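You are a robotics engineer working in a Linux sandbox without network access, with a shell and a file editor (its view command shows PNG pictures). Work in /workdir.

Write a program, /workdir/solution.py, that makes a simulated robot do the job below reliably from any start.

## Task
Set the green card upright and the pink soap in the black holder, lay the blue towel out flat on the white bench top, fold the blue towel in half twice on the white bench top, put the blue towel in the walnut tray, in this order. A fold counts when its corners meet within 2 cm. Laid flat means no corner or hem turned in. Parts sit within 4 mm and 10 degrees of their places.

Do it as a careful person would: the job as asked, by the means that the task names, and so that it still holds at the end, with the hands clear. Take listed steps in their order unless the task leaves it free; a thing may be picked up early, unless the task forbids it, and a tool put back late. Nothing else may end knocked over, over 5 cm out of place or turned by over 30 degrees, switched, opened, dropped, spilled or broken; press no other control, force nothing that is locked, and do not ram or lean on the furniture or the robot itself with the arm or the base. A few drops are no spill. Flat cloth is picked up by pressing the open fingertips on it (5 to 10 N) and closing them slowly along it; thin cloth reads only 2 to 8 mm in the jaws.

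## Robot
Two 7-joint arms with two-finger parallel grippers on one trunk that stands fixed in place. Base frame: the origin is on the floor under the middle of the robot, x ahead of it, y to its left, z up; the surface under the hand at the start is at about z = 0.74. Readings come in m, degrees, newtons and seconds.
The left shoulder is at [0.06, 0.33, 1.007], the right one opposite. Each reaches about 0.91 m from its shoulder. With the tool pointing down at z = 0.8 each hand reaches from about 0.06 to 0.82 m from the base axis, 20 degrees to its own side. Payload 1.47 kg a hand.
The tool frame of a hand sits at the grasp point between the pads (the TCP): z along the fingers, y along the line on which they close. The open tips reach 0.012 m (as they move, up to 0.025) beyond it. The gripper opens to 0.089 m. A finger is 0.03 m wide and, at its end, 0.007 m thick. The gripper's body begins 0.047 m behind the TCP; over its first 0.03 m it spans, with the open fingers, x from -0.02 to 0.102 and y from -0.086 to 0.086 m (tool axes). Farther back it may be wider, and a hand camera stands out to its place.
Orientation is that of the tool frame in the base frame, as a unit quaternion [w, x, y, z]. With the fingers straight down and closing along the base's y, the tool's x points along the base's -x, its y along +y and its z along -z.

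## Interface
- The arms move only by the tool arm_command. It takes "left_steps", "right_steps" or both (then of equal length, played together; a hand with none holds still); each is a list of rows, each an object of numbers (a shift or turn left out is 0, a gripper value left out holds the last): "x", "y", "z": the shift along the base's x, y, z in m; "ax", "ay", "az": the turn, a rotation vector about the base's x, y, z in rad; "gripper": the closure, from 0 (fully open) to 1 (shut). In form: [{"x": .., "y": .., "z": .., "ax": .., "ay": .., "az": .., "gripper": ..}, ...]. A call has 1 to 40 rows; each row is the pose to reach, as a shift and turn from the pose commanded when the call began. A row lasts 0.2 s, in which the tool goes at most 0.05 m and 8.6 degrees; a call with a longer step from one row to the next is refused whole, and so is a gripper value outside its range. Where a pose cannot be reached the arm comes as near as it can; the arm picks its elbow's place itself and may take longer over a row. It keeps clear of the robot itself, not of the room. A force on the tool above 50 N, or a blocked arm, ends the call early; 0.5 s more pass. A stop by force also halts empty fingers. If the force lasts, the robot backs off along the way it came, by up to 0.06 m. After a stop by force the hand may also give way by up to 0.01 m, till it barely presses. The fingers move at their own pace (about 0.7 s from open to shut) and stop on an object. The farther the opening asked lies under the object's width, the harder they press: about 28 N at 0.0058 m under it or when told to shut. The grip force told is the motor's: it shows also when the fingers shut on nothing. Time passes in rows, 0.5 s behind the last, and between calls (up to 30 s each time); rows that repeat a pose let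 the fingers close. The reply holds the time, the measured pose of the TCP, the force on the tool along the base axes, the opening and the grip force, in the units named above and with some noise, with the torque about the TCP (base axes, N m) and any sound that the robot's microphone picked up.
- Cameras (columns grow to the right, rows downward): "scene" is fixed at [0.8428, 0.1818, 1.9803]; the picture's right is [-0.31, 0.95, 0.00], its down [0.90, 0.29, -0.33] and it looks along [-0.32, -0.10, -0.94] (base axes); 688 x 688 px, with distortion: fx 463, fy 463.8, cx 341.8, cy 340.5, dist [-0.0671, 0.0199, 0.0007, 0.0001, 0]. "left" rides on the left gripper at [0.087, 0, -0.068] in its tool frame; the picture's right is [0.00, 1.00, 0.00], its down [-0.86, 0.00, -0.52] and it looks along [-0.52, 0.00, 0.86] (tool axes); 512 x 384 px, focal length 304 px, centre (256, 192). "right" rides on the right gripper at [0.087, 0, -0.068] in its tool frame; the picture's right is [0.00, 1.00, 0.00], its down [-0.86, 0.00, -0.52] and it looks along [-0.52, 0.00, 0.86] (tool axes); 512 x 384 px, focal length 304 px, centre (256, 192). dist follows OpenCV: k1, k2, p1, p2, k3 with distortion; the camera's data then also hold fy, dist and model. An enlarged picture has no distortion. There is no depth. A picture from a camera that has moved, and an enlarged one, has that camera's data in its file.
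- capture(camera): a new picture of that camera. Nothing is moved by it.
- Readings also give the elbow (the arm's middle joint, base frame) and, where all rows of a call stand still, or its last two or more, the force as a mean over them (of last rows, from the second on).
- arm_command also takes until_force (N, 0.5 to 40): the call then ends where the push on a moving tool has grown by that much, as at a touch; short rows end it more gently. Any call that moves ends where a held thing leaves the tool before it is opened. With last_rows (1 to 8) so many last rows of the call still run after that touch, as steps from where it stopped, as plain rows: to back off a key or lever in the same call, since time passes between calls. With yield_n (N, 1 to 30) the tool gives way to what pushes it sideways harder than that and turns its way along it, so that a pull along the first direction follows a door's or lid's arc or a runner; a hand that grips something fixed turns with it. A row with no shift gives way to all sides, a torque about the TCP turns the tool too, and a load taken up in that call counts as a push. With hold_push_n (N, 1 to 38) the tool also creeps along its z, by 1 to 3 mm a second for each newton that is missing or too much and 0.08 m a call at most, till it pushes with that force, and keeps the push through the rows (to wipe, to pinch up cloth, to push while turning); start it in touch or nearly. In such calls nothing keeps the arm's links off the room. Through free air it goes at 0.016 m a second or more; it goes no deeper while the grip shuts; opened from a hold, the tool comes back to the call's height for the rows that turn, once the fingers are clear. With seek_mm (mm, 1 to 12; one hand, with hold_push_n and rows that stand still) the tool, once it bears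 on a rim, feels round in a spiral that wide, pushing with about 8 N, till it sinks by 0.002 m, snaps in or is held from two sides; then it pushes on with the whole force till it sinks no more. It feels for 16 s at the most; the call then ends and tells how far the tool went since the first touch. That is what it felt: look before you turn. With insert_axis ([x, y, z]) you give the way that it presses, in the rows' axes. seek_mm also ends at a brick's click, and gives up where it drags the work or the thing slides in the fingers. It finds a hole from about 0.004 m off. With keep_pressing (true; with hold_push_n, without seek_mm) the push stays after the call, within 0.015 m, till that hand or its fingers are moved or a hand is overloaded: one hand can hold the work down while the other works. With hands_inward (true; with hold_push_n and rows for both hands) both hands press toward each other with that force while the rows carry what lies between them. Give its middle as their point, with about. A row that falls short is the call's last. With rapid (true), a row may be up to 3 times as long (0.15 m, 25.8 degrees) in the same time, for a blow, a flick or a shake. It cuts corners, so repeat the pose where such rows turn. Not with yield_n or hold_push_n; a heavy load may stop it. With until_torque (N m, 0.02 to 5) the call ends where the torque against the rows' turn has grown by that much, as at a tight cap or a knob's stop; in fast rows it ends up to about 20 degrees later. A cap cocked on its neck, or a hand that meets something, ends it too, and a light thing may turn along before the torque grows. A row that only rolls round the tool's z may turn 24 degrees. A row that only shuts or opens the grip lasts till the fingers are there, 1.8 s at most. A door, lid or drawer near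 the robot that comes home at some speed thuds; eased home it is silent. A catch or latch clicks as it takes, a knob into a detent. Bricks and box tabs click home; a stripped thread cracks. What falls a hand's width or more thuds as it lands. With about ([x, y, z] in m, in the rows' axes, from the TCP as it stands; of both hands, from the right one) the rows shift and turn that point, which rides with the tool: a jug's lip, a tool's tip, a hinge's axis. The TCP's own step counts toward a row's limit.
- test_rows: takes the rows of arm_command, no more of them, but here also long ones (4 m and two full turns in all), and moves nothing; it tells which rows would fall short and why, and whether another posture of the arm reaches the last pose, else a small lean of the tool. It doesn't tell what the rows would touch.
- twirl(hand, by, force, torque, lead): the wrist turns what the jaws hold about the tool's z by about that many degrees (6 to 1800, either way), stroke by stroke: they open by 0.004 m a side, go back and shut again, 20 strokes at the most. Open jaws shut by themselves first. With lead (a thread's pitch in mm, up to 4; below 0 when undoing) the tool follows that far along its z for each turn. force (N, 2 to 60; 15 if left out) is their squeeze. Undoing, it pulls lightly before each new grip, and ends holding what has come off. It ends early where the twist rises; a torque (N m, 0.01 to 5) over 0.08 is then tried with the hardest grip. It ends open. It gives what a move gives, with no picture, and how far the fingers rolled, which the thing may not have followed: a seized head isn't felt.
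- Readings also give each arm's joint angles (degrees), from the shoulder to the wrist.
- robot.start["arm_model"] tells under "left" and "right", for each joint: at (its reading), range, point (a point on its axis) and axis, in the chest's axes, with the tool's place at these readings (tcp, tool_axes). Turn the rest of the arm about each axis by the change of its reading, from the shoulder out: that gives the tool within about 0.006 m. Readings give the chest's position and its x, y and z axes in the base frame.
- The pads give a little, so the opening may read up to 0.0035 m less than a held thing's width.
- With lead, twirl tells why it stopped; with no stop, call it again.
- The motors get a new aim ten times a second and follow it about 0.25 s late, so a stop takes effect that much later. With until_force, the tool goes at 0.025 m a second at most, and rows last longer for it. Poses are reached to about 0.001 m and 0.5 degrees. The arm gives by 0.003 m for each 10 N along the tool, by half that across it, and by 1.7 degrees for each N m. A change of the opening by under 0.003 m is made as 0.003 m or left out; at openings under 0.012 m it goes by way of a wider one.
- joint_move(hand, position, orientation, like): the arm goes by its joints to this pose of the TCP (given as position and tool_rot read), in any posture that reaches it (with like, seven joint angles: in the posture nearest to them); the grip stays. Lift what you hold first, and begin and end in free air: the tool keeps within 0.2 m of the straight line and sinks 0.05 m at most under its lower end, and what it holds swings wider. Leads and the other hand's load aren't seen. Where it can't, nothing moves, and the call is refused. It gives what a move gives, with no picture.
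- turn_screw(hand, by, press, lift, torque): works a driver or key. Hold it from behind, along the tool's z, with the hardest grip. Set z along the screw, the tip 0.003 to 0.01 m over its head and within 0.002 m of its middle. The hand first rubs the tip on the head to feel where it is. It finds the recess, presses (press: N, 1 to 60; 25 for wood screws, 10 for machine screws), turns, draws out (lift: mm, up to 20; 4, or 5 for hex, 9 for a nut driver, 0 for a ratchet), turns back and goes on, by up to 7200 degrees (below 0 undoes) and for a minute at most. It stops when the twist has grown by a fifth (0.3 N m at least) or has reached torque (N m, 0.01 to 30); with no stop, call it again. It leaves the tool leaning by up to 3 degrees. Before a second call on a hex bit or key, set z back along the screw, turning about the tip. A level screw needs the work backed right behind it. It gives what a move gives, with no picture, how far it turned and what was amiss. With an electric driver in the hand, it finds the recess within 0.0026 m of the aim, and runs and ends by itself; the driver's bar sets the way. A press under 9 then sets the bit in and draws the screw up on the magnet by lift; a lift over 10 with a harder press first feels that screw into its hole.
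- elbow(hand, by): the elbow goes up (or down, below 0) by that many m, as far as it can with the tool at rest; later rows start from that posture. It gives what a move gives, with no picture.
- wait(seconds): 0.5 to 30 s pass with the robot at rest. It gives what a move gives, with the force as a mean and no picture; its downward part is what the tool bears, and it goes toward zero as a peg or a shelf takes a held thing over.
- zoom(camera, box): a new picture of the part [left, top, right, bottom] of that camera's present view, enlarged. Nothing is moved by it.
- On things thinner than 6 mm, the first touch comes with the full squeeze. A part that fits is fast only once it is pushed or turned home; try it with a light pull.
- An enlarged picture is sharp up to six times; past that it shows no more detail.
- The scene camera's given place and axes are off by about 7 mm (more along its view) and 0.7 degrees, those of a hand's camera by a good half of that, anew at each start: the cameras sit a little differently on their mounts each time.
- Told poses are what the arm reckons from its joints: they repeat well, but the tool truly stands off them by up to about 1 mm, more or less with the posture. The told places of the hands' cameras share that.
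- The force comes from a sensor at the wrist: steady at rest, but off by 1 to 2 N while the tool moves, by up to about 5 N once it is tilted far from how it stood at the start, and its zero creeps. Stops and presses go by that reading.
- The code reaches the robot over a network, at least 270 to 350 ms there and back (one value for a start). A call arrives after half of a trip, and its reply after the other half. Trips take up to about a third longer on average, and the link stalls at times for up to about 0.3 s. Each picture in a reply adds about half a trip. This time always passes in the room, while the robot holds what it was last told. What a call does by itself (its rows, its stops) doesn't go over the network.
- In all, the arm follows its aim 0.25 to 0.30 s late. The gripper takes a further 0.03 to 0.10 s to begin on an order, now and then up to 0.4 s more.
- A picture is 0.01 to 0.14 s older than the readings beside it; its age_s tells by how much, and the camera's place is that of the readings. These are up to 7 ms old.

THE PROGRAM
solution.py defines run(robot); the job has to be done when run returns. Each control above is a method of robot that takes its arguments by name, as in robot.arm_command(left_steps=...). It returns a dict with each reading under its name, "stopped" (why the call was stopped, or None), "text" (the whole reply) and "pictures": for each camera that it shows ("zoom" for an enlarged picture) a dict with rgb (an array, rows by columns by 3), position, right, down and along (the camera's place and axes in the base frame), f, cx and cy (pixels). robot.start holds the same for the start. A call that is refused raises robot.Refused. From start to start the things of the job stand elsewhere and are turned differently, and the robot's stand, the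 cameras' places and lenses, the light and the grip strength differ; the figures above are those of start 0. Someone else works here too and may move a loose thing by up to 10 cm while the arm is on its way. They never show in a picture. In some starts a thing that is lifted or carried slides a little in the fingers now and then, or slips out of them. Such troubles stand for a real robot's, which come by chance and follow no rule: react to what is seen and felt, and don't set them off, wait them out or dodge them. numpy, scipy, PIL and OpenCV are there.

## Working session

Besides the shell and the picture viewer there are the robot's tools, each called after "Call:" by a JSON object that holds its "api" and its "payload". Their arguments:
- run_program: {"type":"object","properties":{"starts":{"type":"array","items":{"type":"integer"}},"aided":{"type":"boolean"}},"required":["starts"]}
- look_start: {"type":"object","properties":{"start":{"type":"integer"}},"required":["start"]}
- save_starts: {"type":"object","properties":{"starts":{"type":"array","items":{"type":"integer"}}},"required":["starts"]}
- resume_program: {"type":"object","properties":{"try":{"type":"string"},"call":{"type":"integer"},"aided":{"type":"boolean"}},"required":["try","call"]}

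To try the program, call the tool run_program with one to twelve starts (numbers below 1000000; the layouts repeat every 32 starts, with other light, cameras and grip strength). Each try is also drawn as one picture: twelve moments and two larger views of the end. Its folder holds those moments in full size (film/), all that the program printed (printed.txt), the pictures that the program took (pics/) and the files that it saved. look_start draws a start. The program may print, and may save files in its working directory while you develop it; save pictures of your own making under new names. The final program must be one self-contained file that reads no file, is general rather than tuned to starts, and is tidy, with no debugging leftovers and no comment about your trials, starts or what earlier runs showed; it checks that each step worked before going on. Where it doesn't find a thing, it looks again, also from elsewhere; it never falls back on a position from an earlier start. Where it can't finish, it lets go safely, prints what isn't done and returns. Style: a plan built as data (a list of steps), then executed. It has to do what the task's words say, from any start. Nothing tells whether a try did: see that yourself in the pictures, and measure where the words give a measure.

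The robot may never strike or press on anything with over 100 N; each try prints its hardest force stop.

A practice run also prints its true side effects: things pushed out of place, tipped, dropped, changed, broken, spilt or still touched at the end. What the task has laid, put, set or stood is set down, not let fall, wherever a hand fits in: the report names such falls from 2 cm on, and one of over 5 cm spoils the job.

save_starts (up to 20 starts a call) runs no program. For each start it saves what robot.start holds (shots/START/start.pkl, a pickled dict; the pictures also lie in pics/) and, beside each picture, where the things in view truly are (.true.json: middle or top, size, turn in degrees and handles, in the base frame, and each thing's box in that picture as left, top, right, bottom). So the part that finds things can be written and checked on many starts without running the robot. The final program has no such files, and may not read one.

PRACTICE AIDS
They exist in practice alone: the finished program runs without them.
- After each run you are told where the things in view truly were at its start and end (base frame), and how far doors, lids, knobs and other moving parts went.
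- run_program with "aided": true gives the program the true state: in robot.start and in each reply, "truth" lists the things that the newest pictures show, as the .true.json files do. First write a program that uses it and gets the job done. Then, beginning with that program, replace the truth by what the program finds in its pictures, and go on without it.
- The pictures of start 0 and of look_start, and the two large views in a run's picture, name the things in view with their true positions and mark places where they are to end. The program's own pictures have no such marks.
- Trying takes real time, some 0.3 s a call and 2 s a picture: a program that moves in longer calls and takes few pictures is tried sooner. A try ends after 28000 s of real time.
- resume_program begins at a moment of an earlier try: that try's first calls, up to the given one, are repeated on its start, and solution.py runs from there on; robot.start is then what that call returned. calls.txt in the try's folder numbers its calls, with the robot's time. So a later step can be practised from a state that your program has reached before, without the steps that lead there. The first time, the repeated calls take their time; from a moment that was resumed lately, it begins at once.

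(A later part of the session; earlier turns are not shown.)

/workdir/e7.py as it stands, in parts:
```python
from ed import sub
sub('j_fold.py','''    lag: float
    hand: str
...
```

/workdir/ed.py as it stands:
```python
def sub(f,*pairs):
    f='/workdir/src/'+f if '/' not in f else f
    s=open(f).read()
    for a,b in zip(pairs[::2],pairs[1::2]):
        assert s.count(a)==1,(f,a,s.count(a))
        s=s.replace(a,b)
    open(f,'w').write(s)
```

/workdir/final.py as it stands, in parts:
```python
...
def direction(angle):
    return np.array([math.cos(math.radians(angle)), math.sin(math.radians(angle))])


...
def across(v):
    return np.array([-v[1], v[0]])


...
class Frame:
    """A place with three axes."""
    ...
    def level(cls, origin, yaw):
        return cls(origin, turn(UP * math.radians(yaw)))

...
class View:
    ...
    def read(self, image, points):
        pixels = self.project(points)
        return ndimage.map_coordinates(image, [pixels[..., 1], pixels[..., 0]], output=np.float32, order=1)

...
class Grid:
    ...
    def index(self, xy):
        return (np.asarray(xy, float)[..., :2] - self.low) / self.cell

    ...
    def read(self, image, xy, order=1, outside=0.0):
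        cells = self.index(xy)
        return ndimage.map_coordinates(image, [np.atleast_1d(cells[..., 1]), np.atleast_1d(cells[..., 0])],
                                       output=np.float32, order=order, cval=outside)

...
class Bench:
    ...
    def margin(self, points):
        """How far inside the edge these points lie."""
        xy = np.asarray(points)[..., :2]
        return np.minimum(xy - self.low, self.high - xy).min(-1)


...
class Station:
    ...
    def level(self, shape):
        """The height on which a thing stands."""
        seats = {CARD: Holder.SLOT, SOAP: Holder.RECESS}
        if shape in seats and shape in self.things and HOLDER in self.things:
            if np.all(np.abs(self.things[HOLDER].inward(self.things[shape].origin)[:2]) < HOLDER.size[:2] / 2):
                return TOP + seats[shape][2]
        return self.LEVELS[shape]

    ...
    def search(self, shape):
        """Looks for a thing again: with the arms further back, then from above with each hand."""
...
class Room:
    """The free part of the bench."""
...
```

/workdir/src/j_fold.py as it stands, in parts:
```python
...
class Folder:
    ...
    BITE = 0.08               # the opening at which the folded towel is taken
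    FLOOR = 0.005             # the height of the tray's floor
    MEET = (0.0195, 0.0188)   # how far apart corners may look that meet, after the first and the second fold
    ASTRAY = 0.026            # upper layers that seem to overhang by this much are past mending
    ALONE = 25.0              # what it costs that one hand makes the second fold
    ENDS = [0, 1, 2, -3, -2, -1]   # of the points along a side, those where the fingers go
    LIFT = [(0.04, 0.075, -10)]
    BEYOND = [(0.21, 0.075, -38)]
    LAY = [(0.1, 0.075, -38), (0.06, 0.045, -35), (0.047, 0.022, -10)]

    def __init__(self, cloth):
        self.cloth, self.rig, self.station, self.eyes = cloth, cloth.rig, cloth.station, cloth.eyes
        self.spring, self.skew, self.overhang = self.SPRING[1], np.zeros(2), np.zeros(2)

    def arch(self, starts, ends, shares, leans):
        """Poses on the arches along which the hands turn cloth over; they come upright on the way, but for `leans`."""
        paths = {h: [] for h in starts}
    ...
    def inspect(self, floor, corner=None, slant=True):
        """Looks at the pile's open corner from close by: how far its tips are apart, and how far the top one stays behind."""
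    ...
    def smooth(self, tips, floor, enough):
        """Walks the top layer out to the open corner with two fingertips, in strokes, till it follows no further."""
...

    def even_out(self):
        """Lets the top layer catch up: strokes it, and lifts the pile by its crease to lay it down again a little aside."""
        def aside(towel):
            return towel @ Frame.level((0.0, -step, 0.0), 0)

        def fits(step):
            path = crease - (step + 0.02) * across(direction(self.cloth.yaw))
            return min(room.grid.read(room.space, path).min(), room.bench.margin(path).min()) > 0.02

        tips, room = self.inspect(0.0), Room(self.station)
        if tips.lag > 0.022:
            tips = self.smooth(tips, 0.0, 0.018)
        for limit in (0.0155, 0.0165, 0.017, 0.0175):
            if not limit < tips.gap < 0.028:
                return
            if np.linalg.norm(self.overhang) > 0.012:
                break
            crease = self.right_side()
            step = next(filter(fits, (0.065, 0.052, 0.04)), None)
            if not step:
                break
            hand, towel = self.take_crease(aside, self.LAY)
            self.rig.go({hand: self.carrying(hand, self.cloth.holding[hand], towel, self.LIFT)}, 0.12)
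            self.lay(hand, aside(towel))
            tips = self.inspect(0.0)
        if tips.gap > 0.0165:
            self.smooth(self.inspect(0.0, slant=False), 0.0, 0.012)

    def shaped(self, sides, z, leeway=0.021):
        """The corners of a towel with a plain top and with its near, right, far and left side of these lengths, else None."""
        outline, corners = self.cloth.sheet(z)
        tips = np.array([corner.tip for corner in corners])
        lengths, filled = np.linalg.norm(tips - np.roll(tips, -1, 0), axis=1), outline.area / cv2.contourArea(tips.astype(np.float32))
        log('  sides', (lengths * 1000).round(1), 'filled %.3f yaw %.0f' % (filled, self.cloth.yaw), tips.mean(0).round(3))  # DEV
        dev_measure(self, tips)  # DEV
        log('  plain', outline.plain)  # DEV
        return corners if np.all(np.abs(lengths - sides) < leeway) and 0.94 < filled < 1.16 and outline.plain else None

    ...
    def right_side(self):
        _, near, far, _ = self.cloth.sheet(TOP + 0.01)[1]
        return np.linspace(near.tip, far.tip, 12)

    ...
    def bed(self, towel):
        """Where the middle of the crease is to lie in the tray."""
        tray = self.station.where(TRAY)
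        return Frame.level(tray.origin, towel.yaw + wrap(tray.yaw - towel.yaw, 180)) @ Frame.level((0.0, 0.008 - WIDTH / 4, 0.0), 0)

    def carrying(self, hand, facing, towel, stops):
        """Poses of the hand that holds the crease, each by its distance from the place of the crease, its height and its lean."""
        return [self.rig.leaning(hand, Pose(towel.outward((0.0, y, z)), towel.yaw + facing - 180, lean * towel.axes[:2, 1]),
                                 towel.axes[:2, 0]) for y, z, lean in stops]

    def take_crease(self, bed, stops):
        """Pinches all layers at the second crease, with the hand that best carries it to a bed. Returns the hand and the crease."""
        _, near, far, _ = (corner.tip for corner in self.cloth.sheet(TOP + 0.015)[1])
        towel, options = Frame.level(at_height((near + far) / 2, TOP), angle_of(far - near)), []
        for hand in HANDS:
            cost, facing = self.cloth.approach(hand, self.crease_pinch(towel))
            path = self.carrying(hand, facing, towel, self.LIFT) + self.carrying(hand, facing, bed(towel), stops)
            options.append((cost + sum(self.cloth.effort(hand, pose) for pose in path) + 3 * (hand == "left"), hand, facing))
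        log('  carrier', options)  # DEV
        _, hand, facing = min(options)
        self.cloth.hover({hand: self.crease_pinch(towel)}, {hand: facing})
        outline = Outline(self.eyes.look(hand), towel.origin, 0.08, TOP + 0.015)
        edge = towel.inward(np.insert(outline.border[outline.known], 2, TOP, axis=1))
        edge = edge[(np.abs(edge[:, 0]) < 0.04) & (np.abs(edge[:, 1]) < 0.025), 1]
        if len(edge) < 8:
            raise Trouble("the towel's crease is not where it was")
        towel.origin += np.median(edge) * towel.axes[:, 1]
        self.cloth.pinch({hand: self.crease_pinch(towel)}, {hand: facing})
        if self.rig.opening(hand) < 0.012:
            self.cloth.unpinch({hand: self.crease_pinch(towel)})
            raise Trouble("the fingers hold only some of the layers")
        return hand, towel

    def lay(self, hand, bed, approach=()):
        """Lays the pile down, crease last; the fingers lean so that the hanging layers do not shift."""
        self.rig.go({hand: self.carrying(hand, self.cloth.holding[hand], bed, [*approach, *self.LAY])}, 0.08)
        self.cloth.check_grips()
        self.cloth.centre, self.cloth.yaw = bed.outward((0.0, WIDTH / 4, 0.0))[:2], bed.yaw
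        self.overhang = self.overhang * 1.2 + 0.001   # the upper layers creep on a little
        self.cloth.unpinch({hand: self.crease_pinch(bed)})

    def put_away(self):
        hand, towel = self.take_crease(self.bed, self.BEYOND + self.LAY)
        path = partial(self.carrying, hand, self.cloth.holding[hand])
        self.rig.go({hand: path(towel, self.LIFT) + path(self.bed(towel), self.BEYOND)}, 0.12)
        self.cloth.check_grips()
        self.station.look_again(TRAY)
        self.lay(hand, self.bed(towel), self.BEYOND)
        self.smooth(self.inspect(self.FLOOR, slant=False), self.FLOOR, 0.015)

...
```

```bash
cd /workdir; cat > e1.py <<'EOF'
from ed import sub
s=open('src/j_fold.py').read()
a=s.index("    def even_out(self):"); b=s.index("    def shaped(self")
s=s[:a]+'''    def hang_out(self, z, lean):
        """Lifts the pile by its crease, so that the top layer runs out towards the open side, and lays it down again."""
        def aside(towel):
            return towel @ Frame.level((0.0, -step, 0.0), 0)

        room, y = Room(self.station), 0.04 + 0.45 * z
        path = self.right_side() - 0.04 * across(direction(self.cloth.yaw))
        step = 0.02 * (min(room.grid.read(room.space, path).min(), room.bench.margin(path).min()) > 0.03)
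        down = [(y + 0.005, z - 0.012, lean), (0.073, 0.066, lean), (0.058, 0.045, lean + 3), self.LAY[-1]]
        hand, towel = self.take_crease(aside, down)
        self.rig.go({hand: self.carrying(hand, self.cloth.holding[hand], towel, [(0.045, 0.06, -10), (y, z, lean)])}, 0.12)
        self.lay(hand, aside(towel), down)

    def even_out(self):
        """Lets the top layer catch up with the others."""
        tips = self.inspect(0.0)
        if tips.lag > 0.024:
            tips = self.smooth(tips, 0.0, 0.02)
        for limit, z, lean in self.HANGS:
            if not limit < tips.gap < 0.032:
                return
            if tips.lag < 0.009 or np.linalg.norm(self.overhang) > 0.013:
                break
            self.hang_out(z, lean)
            tips = self.inspect(0.0)
        if tips.gap > 0.018:
            self.smooth(self.inspect(0.0, slant=False), 0.0, 0.012)

'''+s[b:]
open('src/j_fold.py','w').write(s)
sub('j_fold.py','''    LAY = [(0.1,''','''    HANGS = [(0.0175, 0.087, -50), (0.018, 0.092, -52), (0.018, 0.092, -52), (0.0185, 0.097, -52)]   # over which gap, how high, how far leaning
    LAY = [(0.1,''',
'''    def lay(self, hand, bed, approach=()):''','''    def lay(self, hand, bed, stops):''',
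'''bed, [*approach, *self.LAY])''','''bed, stops)''',
'''self.lay(hand, self.bed(towel), self.BEYOND)''','''self.lay(hand, self.bed(towel), self.BEYOND + self.LAY)''')
EOF
python3 e1.py; grep -n "hang_out\|HANGS" src/j_fold.py; grep -n "STEP\|FAILED\|TROUBLE\|seated\|lowered\|in hand\|true up" runs/142_start186/log.txt | head -70; cat runs/142_start161/log.txt | head -40; cat runs/142_start190/log.txt | sed -n 10,50p
```

```text
30:    HANGS = [(0.0175, 0.087, -50), (0.018, 0.092, -52), (0.018, 0.092, -52), (0.0185, 0.097, -52)]   # over which gap, how high, how far leaning
230:    def hang_out(self, z, lean):
248:        for limit, z, lean in self.HANGS:
253:            self.hang_out(z, lean)
1:[0 rt0] CK 0 STEP 0 get ready
4:[20 rt16] CK 13 STEP 1 set the green card upright in the 
5:true up -0.5246131947704517 [0.019  0.0017 0.    ]
6:in hand 1.0 [ 0.2451  0.5912 63.9013] [ 0.3092 -0.026   0.0919]
8:in hand 1.0 [ 1.3263  0.5055 63.8765] [ 0.139  -0.0473  0.0343]
10:lowered 3.5 [0.1395 0.212  1.5736] [-0.2  0.3  0.4] stopped in row 15 (l
11:lowered 3.5 [-0.4412 -0.0986 -2.6928] [-0.1  0.2 -0.3] None
12:lowered 3.5 [0.7439 0.4911 1.2539] [-0.3  0.2  0.4] stopped in row 11 (l
14:seated green card 1.0 [ 0.8364 -0.6117  0.5696] 1.5242854251840718 -0.1448683561384314
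15:[81 rt62] CK 45 STEP 2 set the pink soap in the black hol
16:true up -7.708761798836738 [-0.0942 -0.3023 -0.    ]
17:true up -8.305887862365351 [-0.1827  0.5641  0.    ]
18:true up -7.742334329652965 [-0.8526 -0.7087 -0.    ]
19:in hand 0.8996055603027344 [ 0.3643  0.2935 25.7581] [ 1.0792  0.3905 -0.0295]
21:in hand 0.8589159451998197 [ 0.294  -0.8735 24.5092] [ 1.1912 -0.095   0.0017]
23:lowered 3.5 [-0.755   0.3952  2.3608] [-0.3  0.6  0.1] stopped in row 8 (ri
24:lowered 10.0 [-0.4748  0.7175  2.0585] [-2.4  1.9  4.5] None
26:seated pink soap 1.0 [-0.9103 -9.0186  0.665 ] 0.6928006976234353 0.533806559997231
27:FAILED set the pink soap in the black holder
28:[162 rt121] CK 84 STEP 2 set the pink soap in the black hol
29:in hand 0.7736765347994291 [ 4.2359 -1.1904 24.7087] [ 1.0542 -0.1958  0.0184]
31:in hand 0.8318902235764724 [ 3.2122 -1.4583 24.8598] [ 0.7827 -0.6545  0.0482]
33:lowered 3.5 [-0.4984  0.8034  4.556 ] [-1.6  1.3  0.4] stopped in row 7 (ri
34:lowered 10.0 [-0.1132  0.3285  1.6518] [-2.1  2.6  0.4] stopped in row 5 (ri
36:seated pink soap 1.0 [-1.0576 -8.9948  1.0487] 0.6133705629760428 0.49900682687751896
37:FAILED set the pink soap in the black holder
38:[209 rt167] CK 112 STEP 2 set the pink soap in the black hol
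39:in hand 0.7559765155498798 [ 4.7903 -1.3279 23.9216] [ 1.1145 -0.2308  0.024 ]
41:in hand 0.8081236619215745 [ 3.6797 -1.5527 25.3006] [ 0.8368 -0.8266  0.0536]
43:lowered 3.5 [-0.5452  0.5574  3.0602] [-1.   1.5  0.8] stopped in row 7 (ri
44:lowered 10.0 [-0.5777  0.8197  2.6618] [-3.   1.5  6.2] None
46:seated pink soap 1.0 [-0.9889 -9.098   0.9107] 0.6139450710128632 0.4259452328571456
47:FAILED set the pink soap in the black holder
48:[254 rt200] CK 138 STEP 2 set the pink soap in the black hol
49:in hand 0.8090217003455529 [ 6.2565 -1.2569 23.7973] [ 1.0973 -0.3332  0.0175]
51:in hand 0.8175798269418569 [ 4.9723 -1.3374 24.261 ] [ 0.8192 -0.587   0.0421]
53:lowered 3.5 [-0.1442  1.3297  3.9006] [-0.5  0.1  0.8] stopped in row 7 (ri
54:lowered 10.0 [-1.1672  0.2633  0.6   ] [-2.1  2.4  3.8] None
56:seated pink soap 0.9994204687693763 [-0.9076 -9.0247  0.6343] 0.6128916385000538 0.4172354375356804
57:FAILED set the pink soap in the black holder
58:[300 rt239] CK 166 STEP 2 set the pink soap in the black hol
59:in hand 0.7967378469613883 [ 5.1376 -1.2025 24.3606] [-1.1003  0.2361  0.0146]
61:in hand 0.7862486619215745 [ 4.3293 -1.2367 24.8408] [-0.7573  0.7678  0.0479]
63:lowered 3.5 [-1.1194  0.9083  4.0645] [-1.6  1.6  1.2] stopped in row 7 (ri
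64:lowered 10.0 [-0.9456  1.027   4.1676] [-3.4  2.   7.5] None
65:lowered 3.5 [ 2.7855 -1.3317  7.5631] [0.  0.1 0.8] stopped in row 2 (ri
66:lowered 3.5 [-0.8625  0.3192  4.5686] [-1.6  1.3  1. ] stopped in row 7 (ri
67:lowered 10.0 [-0.1181  1.7771  3.8669] [-4.1  0.8  7.2] None
68:lowered 3.5 [-0.348   0.1364  1.2663] [-0.2  0.   0.8] stopped in row 7 (ri
70:seated pink soap 1.0 [-1.1789 -8.7224  0.1414] 0.5197430857931221 0.7699192457286586
71:FAILED set the pink soap in the black holder
72:[362 rt285] CK 204 STEP 2 set the pink soap in the black hol
73:in hand 0.7873526353102464 [ 5.074  -1.3712 23.3934] [ 1.209  -0.0753  0.0097]
75:in hand 0.7972578782301682 [ 3.5987 -1.0117 24.2687] [ 0.9638 -0.2664  0.0198]
77:lowered 3.5 [-1.1112  0.3568  0.7871] [-0.6  0.8  0.6] stopped in row 8 (ri
79:seated pink soap 0.9988737560453869 [-1.4135 -9.2919  0.8612] 0.3870487441382748 0.3126660035612474
80:FAILED set the pink soap in the black holder
81:[406 rt318] CK 231 STEP 2 set the pink soap in the black hol
82:in hand 0.783883314866286 [ 3.8488 -0.8583 24.0777] [ 1.1904 -0.0384  0.0066]
84:in hand 0.7922231820913461 [ 2.1513 -0.9816 24.8673] [ 0.9654 -0.0066  0.0046]
86:lowered 3.5 [-0.1021  0.8734  2.452 ] [ 0.   0.3 -0.1] stopped in row 7 (ri
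87:lowered 10.0 [-0.1927  0.6939  0.2509] [-1.1  1.2  3.2] None
89:seated pink soap 1.0 [-1.4284 -9.009   0.6727] 0.3990310968770125 0.21643640563755184
90:FAILED set the pink soap in the black holder
91:[450 rt350] CK 257 STEP 2 set the pink soap in the black hol
92:in hand 0.8077129657451924 [ 4.8244 -1.0627 23.6243] [-1.2272  0.0241 -0.0081]
94:in hand 0.8069385235126202 [ 3.2774 -1.0835 24.2461] [-0.9844 -0.1813 -0.0076]
96:lowered 3.5 [-0.708   0.0573  0.4437] [-1.7  2.3  0.5] stopped in row 8 (ri
98:seated pink soap 1.0 [-1.2389 -9.2276  0.7077] 0.5438094705406527 0.3214246592310417
99:FAILED set the pink soap in the black holder
[0 rt0] CK 0 STEP 0 get ready
  survey {'tray': [469, -354], 'card': [508, 357], 'lder': [319, 257], 'soap': [306, 425]}
  survey {'tray': [469, -354], 'card': [507, 357], 'lder': [319, 257], 'soap': [306, 425]}
[21 rt17] CK 13 STEP 1 set the green card upright in the 
true up -0.6862110517150386 [-0.1135  0.0284  0.    ]
in hand 1.0 [ 0.1581  0.0057 63.9625] [ 0.404   0.0532 -0.1252]
  load green card -0.1 lean [0. 0.] left
TROUBLE stopped in row 6 (left hand): the held thing left the tool; the commanded pose is now the measured one
  survey {'tray': [485, -339], 'lder': [336, 272], 'soap': [323, 440]}
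FAILED set the green card upright in the black holder
[52 rt44] CK 35 STEP 1 set the green card upright in the 
TROUBLE the green card does not stay in view
  survey {'tray': [485, -339], 'lder': [336, 272], 'soap': [323, 440]}
FAILED set the green card upright in the black holder
[203 rt167] CK 147 STEP 1 set the green card upright in the 
TROUBLE the green card does not stay in view
  survey {'tray': [485, -339], 'lder': [336, 272], 'soap': [323, 440]}
FAILED set the green card upright in the black holder
[356 rt292] CK 260 STEP 1 set the green card upright in the 
TROUBLE the green card does not stay in view
  survey {'tray': [485, -339], 'lder': [336, 272], 'soap': [323, 440]}
FAILED set the green card upright in the black holder
[472 rt391] CK 345 STEP 1 set the green card upright in the 
TROUBLE the green card does not stay in view
  survey {'tray': [485, -339], 'lder': [336, 272], 'soap': [323, 440]}
FAILED set the green card upright in the black holder
[625 rt511] CK 458 STEP 1 set the green card upright in the 
TROUBLE the green card does not stay in view
  survey {'tray': [485, -339], 'lder': [336, 272], 'soap': [323, 440]}
FAILED set the green card upright in the black holder
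[742 rt610] CK 550 STEP 1 set the green card upright in the 
TROUBLE the green card does not stay in view
  survey {'tray': [485, -339], 'lder': [336, 272], 'soap': [323, 440]}
FAILED set the green card upright in the black holder
[894 rt732] CK 662 STEP 1 set the green card upright in the 
TROUBLE the green card does not stay in view
  survey {'tray': [485, -339], 'lder': [336, 272], 'soap': [323, 440]}
FAILED set the green card upright in the black holder
[1033 rt850] CK 765 STEP 1 set the green card upright in the 
STOPPED
lowered 3.5 [-0.3074 -0.0105  1.8378] [ 0.3 -0.1  0.4] stopped in row 14 (l
lowered 3.5 [ 0.329  -0.4602 -1.7001] [ 0.1 -1.2  0.7] None
lowered 3.5 [ 0.3072 -0.1115  0.7814] [-0.3 -2.4  0.4] stopped in row 12 (l
  survey {'soap': [625, 86], 'tray': [697, -534], 'card': [600, 322], 'lder': [601, 289]}
seated green card 1.0 [-0.5286 -0.2673  0.471 ] 1.995174634018456 -0.0915748932574445
[86 rt66] CK 42 STEP 2 set the pink soap in the black hol
in hand 0.846069570688101 [ 0.3842  0.6104 27.5542] [ 0.7874 -0.2905  0.0232]
  load pink soap 0.8 lean [0. 0.] left
TROUBLE stopped in row 5 (left hand): the held thing left the tool; the commanded pose is now the measured one
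  survey {'soap': [607, 90], 'tray': [697, -534], 'card': [600, 322], 'lder': [601, 288]}
FAILED set the pink soap in the black holder
[107 rt81] CK 53 STEP 2 set the pink soap in the black hol
TROUBLE the pink soap does not stay in view
  survey {'soap': [607, 90], 'tray': [697, -534], 'card': [600, 322], 'lder': [601, 288]}
FAILED set the pink soap in the black holder
[214 rt153] CK 101 STEP 2 set the pink soap in the black hol
TROUBLE the pink soap does not stay in view
  survey {'soap': [607, 90], 'tray': [697, -534], 'card': [600, 322], 'lder': [601, 288]}
FAILED set the pink soap in the black holder
[325 rt223] CK 149 STEP 2 set the pink soap in the black hol
TROUBLE the pink soap does not stay in view
  survey {'soap': [607, 90], 'tray': [697, -534], 'card': [600, 322], 'lder': [601, 288]}
FAILED set the pink soap in the black holder
[434 rt293] CK 197 STEP 2 set the pink soap in the black hol
TROUBLE the pink soap does not stay in view
  survey {'soap': [607, 90], 'tray': [697, -534], 'card': [600, 322], 'lder': [601, 288]}
FAILED set the pink soap in the black holder
[540 rt371] CK 246 STEP 2 set the pink soap in the black hol
TROUBLE the pink soap does not stay in view
  survey {'soap': [607, 90], 'tray': [697, -534], 'card': [600, 322], 'lder': [601, 288]}
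FAILED set the pink soap in the black holder
[646 rt444] CK 294 STEP 2 set the pink soap in the black hol
TROUBLE the pink soap does not stay in view
  survey {'soap': [607, 90], 'tray': [697, -534], 'card': [600, 322], 'lder': [601, 288]}
FAILED set the pink soap in the black holder
[754 rt517] CK 342 STEP 2 set the pink soap in the black hol
TROUBLE the pink soap does not stay in view
  survey {'soap': [607, 90], 'tray': [697, -534], 'card': [601, 322], 'lder': [601, 288]}
FAILED set the pink soap in the black holder
[863 rt588] CK 390 STEP 2 set the pink soap in the black hol
TROUBLE the pink soap does not stay in view
```

```bash
cd /workdir; cat src/f_station.py; grep -n "^CARD\|^SOAP\|^HOLDER\|^TRAY\|^SLOTTED\|^SUNK" -A3 src/d_shape.py; grep -n "class Holder" -A25 src/d_shape.py
```

```text
# ---------------------------------------------------------------- the workplace

class Station:
    """The robot at the bench, with what it knows of the things there."""

    LEVELS = {HOLDER: TOP, CARD: TOP + 0.008, SOAP: TOP, TRAY: TOP}

    def __init__(self, robot):
        self.rig = Rig(robot)
        self.eyes = Eyes(self.rig, robot.start["pictures"])
        self.bench = Bench(self.eyes.whole["scene"])
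        self.things, self.held, self.pinching, self.gauged = {}, self.rig.loads, {}, set()
        self.last_view = self.sighted = None
        self.clutter = self.heap = np.zeros((0, 2))

    def rest(self, hand, back=0.0):
        """A pose that leaves the view free and keeps off the walls."""
        side = 1 if hand == "left" else -1
        y = float(np.clip(0.52 * side, self.bench.low[1] - 0.1, self.bench.high[1] - 0.02))
        position = np.array([0.30 - back if abs(y) > 0.48 else 0.34 - back / 2, y, 1.0 + back])
        busy = hand in self.held or hand in self.pinching
        return Pose(position, self.rig.chain[hand].azimuth(position), opening=None if busy else 0.04)

    def park(self, hands=HANDS, back=0.0):
        goals = {h: self.rest(h, back) for h in hands if self.rig.miss(h, self.rest(h, back)) > 0.4}
        if goals:
            self.rig.move({h: self.rig.route(h, goal, TOP + 0.14)[::2] for h, goal in goals.items()})
        for hand, goal in goals.items():
            if self.rig.miss(hand, goal) > 0.4 or abs(self.rig.joints(hand)[2]) > 25 and goal.opening:
                self.rig.unwind(hand, goal)

    def prepare(self):
        """Parks the arms, looks the bench over and gauges the hand cameras."""
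        for hand in HANDS:
            self.rig.unwind(hand, self.rest(hand))
        view = self.eyes.look("scene")
        self.bench = Bench(view)
        self.eyes.balance("scene", view, self.level_points(self.bench.low, self.bench.high))
        self.survey()
        for hand in sorted(set(HANDS) - self.gauged):
            self.gauge(hand)

    def ready(self):
        return len(self.gauged) == len(HANDS)

    @staticmethod
    def level_points(low, high, count=30):
        return np.array([(x, y, TOP) for x, y in product(*np.linspace(low, high, count).T)])

    def survey(self):
        """Finds the things, the towel and whatever else stands on the bench, with the scene camera."""
        self.park()
        found, clutter, heap = {}, [], []
        for start in (0.0, 0.58):
            low = self.bench.low + [0.0, start]
            view = self.eyes.look("scene", self.level_points(low, low + [0.62, 0.81], 2))
            for shape in set(self.LEVELS) - {load for load, _ in self.held.values()}:
                frame = shape.find(view, self.level(shape), self.bench)
                if frame and (shape not in found or view.inside(view.project(shape.corners(frame))).all()):
                    found[shape] = frame
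            grid = Grid(low, low + [0.69, 0.81], 0.006)
            cloth = grid.from_above(view, TOP + 0.01, blueness(view))[0] > 0.5
            cloth = ndimage.binary_opening(cloth, iterations=3)
            odd = np.maximum(darkness(view), np.hypot(view.red, view.blue) / 0.3).astype(np.float32)
            odd = (grid.from_above(view, TOP + 0.02, odd)[0] > 0.5) & ~ndimage.binary_dilation(cloth, iterations=3)
            clutter.append(grid.places(ndimage.binary_opening(ndimage.binary_closing(odd))))
            heap.append(grid.places(cloth))
        log('  survey', {s.name[-4:]: (f.origin[:2] * 1000).round().astype(int).tolist() for s, f in found.items()})  # DEV
        self.things.update(found)
        self.clutter, self.heap = np.vstack(clutter), np.vstack(heap)
        if self.sighted and HOLDER in found:
            self.align(self.sighted.origin - found[HOLDER].origin)
        self.sighted = None
        self.clutter = self.clutter[self.bench.margin(self.clutter) > 0.03]
        for shape in set(self.things) - {CARD}:
            local = self.things[shape].inward(np.insert(self.clutter, 2, TOP, axis=1))[:, :2]
            self.clutter = self.clutter[np.any(np.abs(local) > shape.size[:2] / 2 + 0.022, axis=1)]

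    def align(self, error):
        """Shifts the scene camera, and all that it told, so that it agrees with a hand camera."""
        shift = at_height(error, 0.0)
        if np.linalg.norm(self.eyes.offset["scene"] + shift) < 0.05:
            self.eyes.offset["scene"] = self.eyes.offset["scene"] + shift
            self.things = {shape: Frame(frame.origin + shift, frame.axes) for shape, frame in self.things.items()}
            self.bench.low, self.clutter, self.heap = (xy + shift[:2] for xy in (self.bench.low, self.clutter, self.heap))

    def obstacles(self, but=()):
        """Points on everything hard that stands on the bench."""
        points = [shape.points(frame) for shape, frame in self.things.items() if shape not in but]
        return np.vstack(points + [np.insert(self.clutter, 2, TOP + z, axis=1) for z in (0.02, 0.07)])

    def free_spots(self, hand, room, but=()):
        """Places in easy reach with that much bare bench around them, the nearest to the hand first."""
        spots = self.level_points(self.bench.low, self.bench.high, 60)[:, :2]
        taken = np.vstack([self.obstacles(but)[:, :2], self.heap])
        space = np.minimum(KDTree(taken).query(spots)[0], self.bench.margin(spots))
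        if TRAY in self.things:
            space[np.linalg.norm(spots - self.things[TRAY].origin[:2], axis=1) < 0.15] = 0.0
        reach = np.linalg.norm(spots - self.rig.chain[hand].shoulder[:2], axis=1)
        cost = 20 * np.maximum(room - space, 0) + 20 * np.maximum(np.abs(reach - 0.48) - 0.21, 0)
        return spots[np.argsort(cost + np.linalg.norm(spots - self.rig.position(hand)[:2], axis=1))]

    def gauge(self, hand):
        for attempt, spot in enumerate(self.free_spots(hand, 0.11)[:120:30]):
            heading = self.rig.chain[hand].azimuth(spot) + 40 * attempt
            pose = Pose(at_height(spot + 0.02 * direction(heading), TOP + 0.035), heading, opening=MAX_OPENING)
            self.rig.travel({hand: self.rig.leaning(hand, pose)})
            view = self.eyes.look(hand)
            if self.eyes.gauge(hand, view):
                self.eyes.balance(hand, view, self.level_points(spot - 0.05, spot + 0.05))
                self.gauged.add(hand)
                return self.park([hand])
        raise Trouble(f"the {hand} camera does not see its fingertips")

    def level(self, shape):
        """The height on which a thing stands."""
        seats = {CARD: Holder.SLOT, SOAP: Holder.RECESS}
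        if shape in seats and shape in self.things and HOLDER in self.things:
            if np.all(np.abs(self.things[HOLDER].inward(self.things[shape].origin)[:2]) < HOLDER.size[:2] / 2):
                return TOP + seats[shape][2]
        return self.LEVELS[shape]

    def sight(self, hand, shape):
        """Looks for a thing with a hand's camera, first closely and then widely."""
        last = self.things.get(shape)
        for part in [shape.corners(last, 0.03), None] if last else [None]:
            view = self.last_view = self.eyes.look(hand, part)
            if hand in self.held:
                load, grip = self.held[hand]
                view.hide(load.corners(self.rig.tool(hand) @ grip, 0.002))
            for error in (0.0, 0.004, -0.004):   # the camera's height may be that far off
                frame = shape.find(view, self.level(shape) + error, self.bench, last)
                if frame:
                    ray = frame.origin - view.position
                    return Frame(at_height(frame.origin - ray * error / ray[2], self.level(shape)), frame.axes)
        return None

    def search(self, shape):
        """Looks for a thing again: with the arms further back, then from above with each hand."""
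        others = dict(self.things)
        others.pop(shape, None)
        for back in (0.0, 0.1):
            self.park(back=back)
            for low in self.level_points(self.bench.low, self.bench.low + [0.2, 0.9], 2)[:, :2].tolist() + [None]:
                part = None if low is None else self.level_points(low, np.add(low, 0.5), 2)
                frame = shape.find(self.eyes.look("scene", part), self.LEVELS[shape], self.bench)
                if frame:
                    self.things = {**others, shape: frame}
                    return
        self.things = others
        for y in np.linspace(self.bench.high[1] - 0.25, self.bench.low[1] + 0.25, 5):
            hand = "left" if y > 0 else "right"
            self.park([other(hand)])
            pose = Pose((self.bench.low[0] + 0.1, y, 1.05), 180.0 if y > 0 else -180.0)
            pose = pose.but(heading=self.rig.chain[hand].azimuth(pose.position) + 160 * np.sign(y))
            self.rig.move({hand: self.rig.route(hand, self.rig.leaning(hand, pose), 1.0)})
            frame = self.sight(hand, shape)
            if frame:
                self.things[shape] = frame
                return
        raise Trouble(f"the {shape.name} is not to be seen")

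    def look_again(self, shape):
        """Follows a thing that may have been moved."""
        last = self.where(shape)
        view = self.eyes.look("scene", shape.corners(last, 0.11))
        self.things[shape] = shape.find(view, self.level(shape), self.bench, last) or last
        log('  again', shape.name, ((self.things[shape].origin - last.origin) * 1000).round(), self.things[shape] is last)  # DEV

    def where(self, shape):
        if shape not in self.things:
            self.search(shape)
        return self.things[shape]

    def home_in(self, hand, shape, hover):
        """Hovers over a thing till the hand's camera finds it where it was expected."""
        for _ in range(6):
            expected = self.where(shape)
            self.park([other(hand)])
            self.rig.travel({hand: hover(expected)}, TOP + 0.15)
            frame = self.sight(hand, shape)
            if not frame:
                del self.things[shape]
                continue
            if not self.eyes.offset["scene"].any():
                self.align(frame.origin - expected.origin)
            self.things[shape] = frame
            self.sighted = frame if shape is HOLDER else None
            swing = abs(wrap(frame.yaw - expected.yaw, shape.period))
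            if np.linalg.norm(frame.origin - expected.origin) < 0.008 and swing < 4:
                return frame
        raise Trouble(f"the {shape.name} does not stay in view")
204:HOLDER = Holder("black holder", [[(-0.052, -0.046, 0.0), (0.052, 0.046, 0.016)],
205-                                 [(-0.052, 0.0184, 0.0), (0.052, 0.046, 0.03)],
206-                                 [(-0.033, -0.041, 0.016), (0.033, 0.005, 0.022)]], darkness, period=360, enough=0.3)
207:CARD = Shape("green card", [[(-0.045, -0.001, 0.0), (0.045, 0.001, 0.07)]], greenness)
208:SLOTTED_CARD = Shape("green card", [[(-0.045, -0.001, 0.014), (0.045, 0.001, 0.07)]], greenness)
209:SUNK_SOAP = Shape("pink soap", [[(-0.0275, -0.0175, 0.002), (0.0275, 0.0175, 0.019)]], pinkness, rounding=0.003)
210:SOAP = Shape("pink soap", [[(-0.0275, -0.0175, 0.0), (0.0275, 0.0175, 0.019)]], pinkness, rounding=0.003)
211:TRAY = Shape("walnut tray", [[(-0.155, -0.1125, 0.0), (0.155, 0.1125, 0.024)]], brownness, enough=0.3)
158:class Holder(Shape):
159-    """A dark plate with a slot between two bars, and a pale recess with a rim."""
160-
161-    SLOT = np.array([0.0, 0.0322, 0.016])
162-    RECESS = np.array([0.0, -0.018, 0.016])
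163-    FLOOR = Hollow("recess", [RECESS + [(-0.0286, -0.0186, 0.0), (0.0286, 0.0186, 0.006)]], None)
164-    REACHES = (0.008, 0.006, 0.004, 0.003, 0.002, 0.002)
165-
166-    def fit(self, view, frame, image, freedom=Shape.LEVEL):
167-        frame, share = super().fit(view, frame, image, freedom)
168-        if share < self.enough or view.read(pinkness(view), frame.outward([self.RECESS]))[0] > 0.3:
169-            return frame, share
170-        closer, sharp = self.FLOOR.fit(view, frame, view.shade, freedom[:5] + (0.01,))
171-        return closer if sharp > np.clip(share, 0.45, 0.7) - 0.05 else frame, share
172-
173-    def in_recess(self, points):
174-        return np.all(np.abs(points[..., :2] - self.RECESS[:2]) < [0.028, 0.018], -1)
175-
176-    def pattern(self, xy):
177-        """1 where the holder is dark from above, 0 in the recess and around it."""
178-        return (np.all(np.abs(xy) < self.size[:2] / 2, -1) & ~self.in_recess(xy)).astype(np.float32)
179-
180-    def likeness(self, view, frame, colour):
181-        points = np.array(list(product(np.arange(-0.068, 0.07, 0.004), np.arange(-0.062, 0.064, 0.004), [self.RECESS[2]])))
182-        points, eye = points[view.read(view.clear, frame.outward(points)) > 0.99], frame.inward(view.position)
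183-        if len(points) < 330:
```

```bash
cd /workdir; python3 - <<'EOF'
import glob,re
n=0
for d in sorted(glob.glob('runs/*/log.txt')):
    r=int(d.split('/')[1].split('_')[0])
    L=open(d).read().split('\n')
    if not any('STEP 1 set' in l for l in L): continue
    if r<100: continue
    n+=1; step=None; ev=[]
    for l in L:
        m=re.search(r'STEP (\d)',l)
        if m: step=int(m.group(1))
        if step in (1,2) and 'TROUBLE' in l: ev.append((step,l[8:60] if 'left the tool' not in l else 'SLIP'))
    if ev: print(d[5:-8],'reached',max(int(x) for x in re.findall(r'STEP (\d)','\n'.join(L))),ev[:3],len(ev))
print(n)
EOF
sed -n 1,140p src/b_rig.py
```

```text
112_start14 reached 6 [(2, 'the pink soap is not in the hand'), (2, 'SLIP'), (2, 'the pink soap is not in the hand')] 3
113_start8 reached 2 [(2, 'the black holder does not stay in view'), (2, 'the pink soap is not in the hand'), (2, 'SLIP')] 5
113_start9 reached 3 [(1, 'the green card does not go into the holder'), (1, 'the green card does not go into the holder')] 2
132_start10 reached 6 [(2, 'the pink soap does not go into the holder'), (2, 'the pink soap does not go into the holder')] 2
132_start14 reached 1 [(1, 'the green card does not go into the holder'), (1, 'the green card does not stay in view'), (1, 'the green card does not stay in view')] 9
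132_start24 reached 1 [(1, 'SLIP'), (1, 'the green card does not go into the holder'), (1, 'the green card does not go into the holder')] 10
132_start29 reached 5 [(2, 'the pink soap is not in the hand'), (2, 'the pink soap is not in the hand'), (2, 'the fingers met something beside the pink soap')] 3
132_start8 reached 4 [(1, 'SLIP')] 1
132_start9 reached 2 [(2, 'the pink soap does not sit well in the hand'), (2, 'the pink soap is not in the hand'), (2, 'the pink soap is not to be seen')] 17
133_start21 reached 3 [(2, 'the pink soap does not sit well in the hand'), (2, 'the pink soap is not in the hand')] 2
133_start34 reached 1 [(1, 'an arm fell short'), (1, 'the green card does not go into the holder'), (1, 'the green card does not go into the holder')] 3
136_start90 reached 1 [(1, 'the green card is not to be seen'), (1, 'the green card is not to be seen'), (1, 'the green card is not to be seen')] 20
136_start91 reached 5 [(1, 'the card does not come free of what it stands in')] 1
137_start109 reached 3 [(2, 'the pink soap is not in the hand')] 1
137_start112 reached 6 [(1, 'the card does not come free of what it stands in')] 1
137_start113 reached 5 [(2, 'the pink soap does not sit well in the hand'), (2, 'the pink soap is not in the hand')] 2
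138_start137 reached 1 [(1, 'the card does not come free of what it stands in'), (1, 'the card does not come free of what it stands in')] 2
138_start138 reached 5 [(2, 'the pink soap does not sit well in the hand'), (2, 'the pink soap is not in the hand')] 2
138_start146 reached 6 [(2, 'the pink soap is not in the hand')] 1
138_start148 reached 6 [(2, 'the fingers met something beside the pink soap')] 1
139_start162 reached 6 [(2, 'the pink soap is not in the hand')] 1
139_start174 reached 6 [(1, 'the card does not come free of what it stands in'), (1, 'the card does not come free of what it stands in'), (2, 'the pink soap does not sit well in the hand')] 11
139_start176 reached 6 [(1, 'the card does not come free of what it stands in')] 1
140_start161 reached 6 [(2, 'the pink soap is not in the hand')] 1
140_start186 reached 2 [(2, 'the pink soap does not stay in view'), (2, 'the pink soap does not stay in view'), (2, 'the pink soap does not stay in view')] 12
140_start190 reached 5 [(1, 'SLIP'), (1, 'SLIP')] 2
142_start161 reached 1 [(1, 'SLIP'), (1, 'the green card does not stay in view'), (1, 'the green card does not stay in view')] 8
142_start165 reached 5 [(2, 'the pink soap is not in the hand')] 1
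142_start190 reached 2 [(2, 'SLIP'), (2, 'the pink soap does not stay in view'), (2, 'the pink soap does not stay in view')] 9
143_start173 reached 5 [(2, 'the pink soap is not in the hand')] 1
117


# ---------------------------------------------------------------- the robot

class Trouble(Exception):
    """A step did not go as planned."""


class Pose:
    """A hand's place: where its shut fingertips are, the heading of its camera side, the fingers' lean, the opening."""

    BALLS = np.array([(0.0, 0.0, 0.0, 0.03), (0.0, -0.03, -0.05, 0.03), (0.0, 0.03, -0.05, 0.03), (0.085, 0.0, -0.07, 0.03),
                      (0.0, 0.0, -0.1, 0.05), (0.0, 0.0, -0.17, 0.055), (0.0, 0.0, -0.24, 0.06)])

    def __init__(self, position, heading, lean=(0.0, 0.0), opening=None):
        self.position = np.array(position, float)
        self.heading = float(heading)
        self.lean = np.array(lean, float)
        self.opening = opening

    @classmethod
    def of(cls, tool):
        fingers = tool.axes[:, 2]
        lean = unit(fingers[:2]) * math.degrees(math.atan2(np.linalg.norm(fingers[:2]), -fingers[2]))
        upright = turn(np.radians([-lean[1], lean[0], 0.0])) @ tool.axes
        return cls(tool.origin + TIPS * fingers, angle_of(upright[:, 0]), lean)

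    @cached_property
    def axes(self):
        return tool_axes(self.heading, self.lean)

    @property
    def tcp(self):
        return self.position - TIPS * self.axes[:, 2]

    @property
    def tool(self):
        return Frame(self.tcp, self.axes)

    def but(self, shift=(0.0, 0.0, 0.0), z=None, **changes):
        fields = dict(position=self.position, heading=self.heading, lean=self.lean, opening=None)
        fields.update(changes)
        pose = Pose(**fields)
        pose.position += shift
        if z is not None:
            pose.position[2] = z
        return pose

    def clearance(self, points, opening):
        """The least distance from the hand, with its camera, to these points."""
        if not len(points):
            return 1.0
        local, half = self.tool.inward(points), opening / 2
        local[:, 1] = np.abs(local[:, 1])
        parts = np.array([[(-0.016, 0.0, -0.03), (0.016, half + 0.012, tip_reach(opening))],
                          [(-0.02, 0.0, -0.2), (0.02, half + 0.042, -0.022)],
                          [(-0.04, 0.0, -0.2), (0.105, 0.045, -0.047)]])
        outside = np.maximum(parts[:, :1] - local, local - parts[:, 1:])
        return float((np.linalg.norm(np.maximum(outside, 0), axis=2) + np.minimum(outside.max(2), 0)).min())


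class Rig:
    """The robot's calls, with its newest readings."""

    def __init__(self, robot):
        self.robot = robot
        self.state, self.loads = dict(robot.start), {}
        chest = np.array(self.state["chest position"], float)
        self.chain = {h: Chain(robot.start["arm_model"][h], chest, self.state["chest axes"]) for h in HANDS}

    def call(self, control, **arguments):
        reply = getattr(self.robot, control)(**arguments)
        self.state.update(reply)
        return reply

    def tool(self, hand):
        w, x, y, z = self.state[hand + "_tool_rot"]
        return Frame(self.state[hand + "_position"], Rotation.from_quat([x, y, z, w]).as_matrix())

    def pose(self, hand):
        return Pose.of(self.tool(hand))

    def position(self, hand):
        return self.pose(hand).position

    def opening(self, hand):
        return self.state[hand + "_opening"]

    def force(self, hand):
        return np.array(self.state[hand + "_ft_force"], float)

    def joints(self, hand):
        return np.array(self.state[hand + "_joint angles"], float)

    def solids(self, hand):
        """Sets of points whose hulls hold the arm's links, the hand and its camera."""
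        joints, tool = self.chain[hand].forward(np.radians(self.joints(hand)))[2], self.tool(hand)
        ball = 0.068 * np.array([unit(way) for way in product((-1, 0, 1), repeat=3)])
        line = [joints[0], joints[3], joints[4], joints[5], joints[6], tool.outward(UP * -0.14)]
        links = [np.vstack([a + ball, b + ball]) for a, b in zip(line, line[1:])]
        parts = [[(-0.02, -0.03, -0.05), (0.02, 0.03, TIPS)], [(-0.04, -0.065, -0.14), (0.04, 0.065, -0.03)],
                 [(0.0, -0.025, -0.1), (0.115, 0.025, -0.045)]]
        return links + [tool.outward(box_corners(part)) for part in parts]

    def roll(self, hand, pose):
        """The wrist's turn away from its middle."""
        return wrap(pose.heading - self.chain[hand].azimuth(pose.position))

    def leaning(self, hand, pose, line=None):
        """The pose with the fingers swung out or in, along `line` if given, as far as the arm needs to reach it."""
        outward = unit((pose.position - self.chain[hand].shoulder)[:2])
        way = outward if line is None else line * np.copysign(1.0, line @ outward)
        leans = pose.lean + np.outer(sorted(range(55, -26, -1), key=abs), way)
        return pose.but(lean=leans[np.argmin(self.chain[hand].overreach(pose.position, leans))], opening=pose.opening)

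    def gap(self, poses, forearms=True):
        """The room between the arms, with these hands at these poses and any other where it is."""
        balls = []
        for hand, chain in self.chain.items():
            pose = poses.get(hand) or self.pose(hand)
            balls.append(np.column_stack([pose.tool.outward(Pose.BALLS[:, :3]), Pose.BALLS[:, 3]]))
            joints = chain.solve(pose.tcp, pose.axes) if forearms else None
            if joints is not None:
                elbow, wrist = chain.forward(joints)[2][[3, 5]]
                balls[-1] = np.vstack([balls[-1], np.insert(np.linspace(elbow, wrist, 8), 3, 0.06, axis=1)])
        return (distance_matrix(balls[0][:, :3], balls[1][:, :3]) - balls[0][:, 3:] - balls[1][:, 3]).min()

    def between(self, hand, a, b, share):
        """The pose part way from a to b, with the wrist turning the way that its range allows."""
        chain = self.chain[hand]
        sweep = wrap(chain.azimuth(b.position) - chain.azimuth(a.position)) + self.roll(hand, b) - self.roll(hand, a)
        return Pose(a.position + share * (b.position - a.position), a.heading + share * sweep,
                    a.lean + share * (b.lean - a.lean), b.opening)

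    def sample(self, paths, speed):
        """Poses one row apart along the hands' paths."""
        last = {h: self.pose(h) for h in paths}
        rows = {h: [] for h in paths}
        for leg in range(max(len(p) for p in paths.values())):
            goals = {h: p[min(leg, len(p) - 1)] for h, p in paths.items()}
```

```bash
cd /workdir; ls runs/142_start161/pics | grep -v json | sed -n 15,40p; ls runs/142_start161/film; grep -n "class Pose" -A62 src/a_base.py; sed -n 1,157p src/d_shape.py | grep -n "def find" -A40
```

```text
031_zoom.png
036_zoom.png
037_zoom.png
039_zoom.png
040_zoom.png
041_zoom.png
042_zoom.png
043_scene.png
045_zoom.png
046_left.png
049_zoom.png
051_zoom.png
052_zoom.png
053_zoom.png
054_scene.png
056_zoom.png
057_zoom.png
058_zoom.png
059_zoom.png
060_scene.png
064_left.png
067_zoom.png
068_left.png
070_zoom.png
071_zoom.png
072_zoom.png
00_0s.png
01_122s.png
02_343s.png
03_485s.png
04_613s.png
05_712s.png
06_784s.png
07_882s.png
08_919s.png
09_949s.png
10_999s.png
11_1033s.png
129:    def find(self, view, z, bench, last=None):
130-        """The thing's frame where it shows in the picture, standing on the level z, or None."""
131-        colour = self.colour(view)
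132-        guesses = [Frame.level(at_height(last.origin, z), last.yaw)] if last else []
133-        best, best_share = None, self.enough
134-        for guess in guesses + list(self.guesses(view, colour, z, bench)):
135-            frame, share = self.fit(view, guess, colour)
136-            share *= self.likeness(view, frame, colour)
137-            if share > best_share and bench.margin(frame.origin) > 0.02:
138-                best, best_share = frame, share
139-        return best
140-
141-
142-class Hollow(Shape):
143-    """The floor of a hollow, as far as its rim lets it show."""
144-
145-    REACHES = (0.009, 0.006, 0.003, 0.002)
146-
147-    def outline(self, view, frame):
148-        eye, found = frame.inward(view.position), []
149-        for axis, side in product((0, 1), (0, 1)):
150-            normal = (2 * side - 1) * np.eye(3)[axis]
151-            line = np.linspace(*self.bounds, 24)[3:-3]
152-            line[:, axis] = self.bounds[side, axis]
153-            line[:, 2] = self.bounds[int((eye - line[0]) @ normal > 0), 2]
154-            found += [np.r_[point, normal] for point in line]
155-        return np.hsplit(np.array(found), 2)
156-
157-
```

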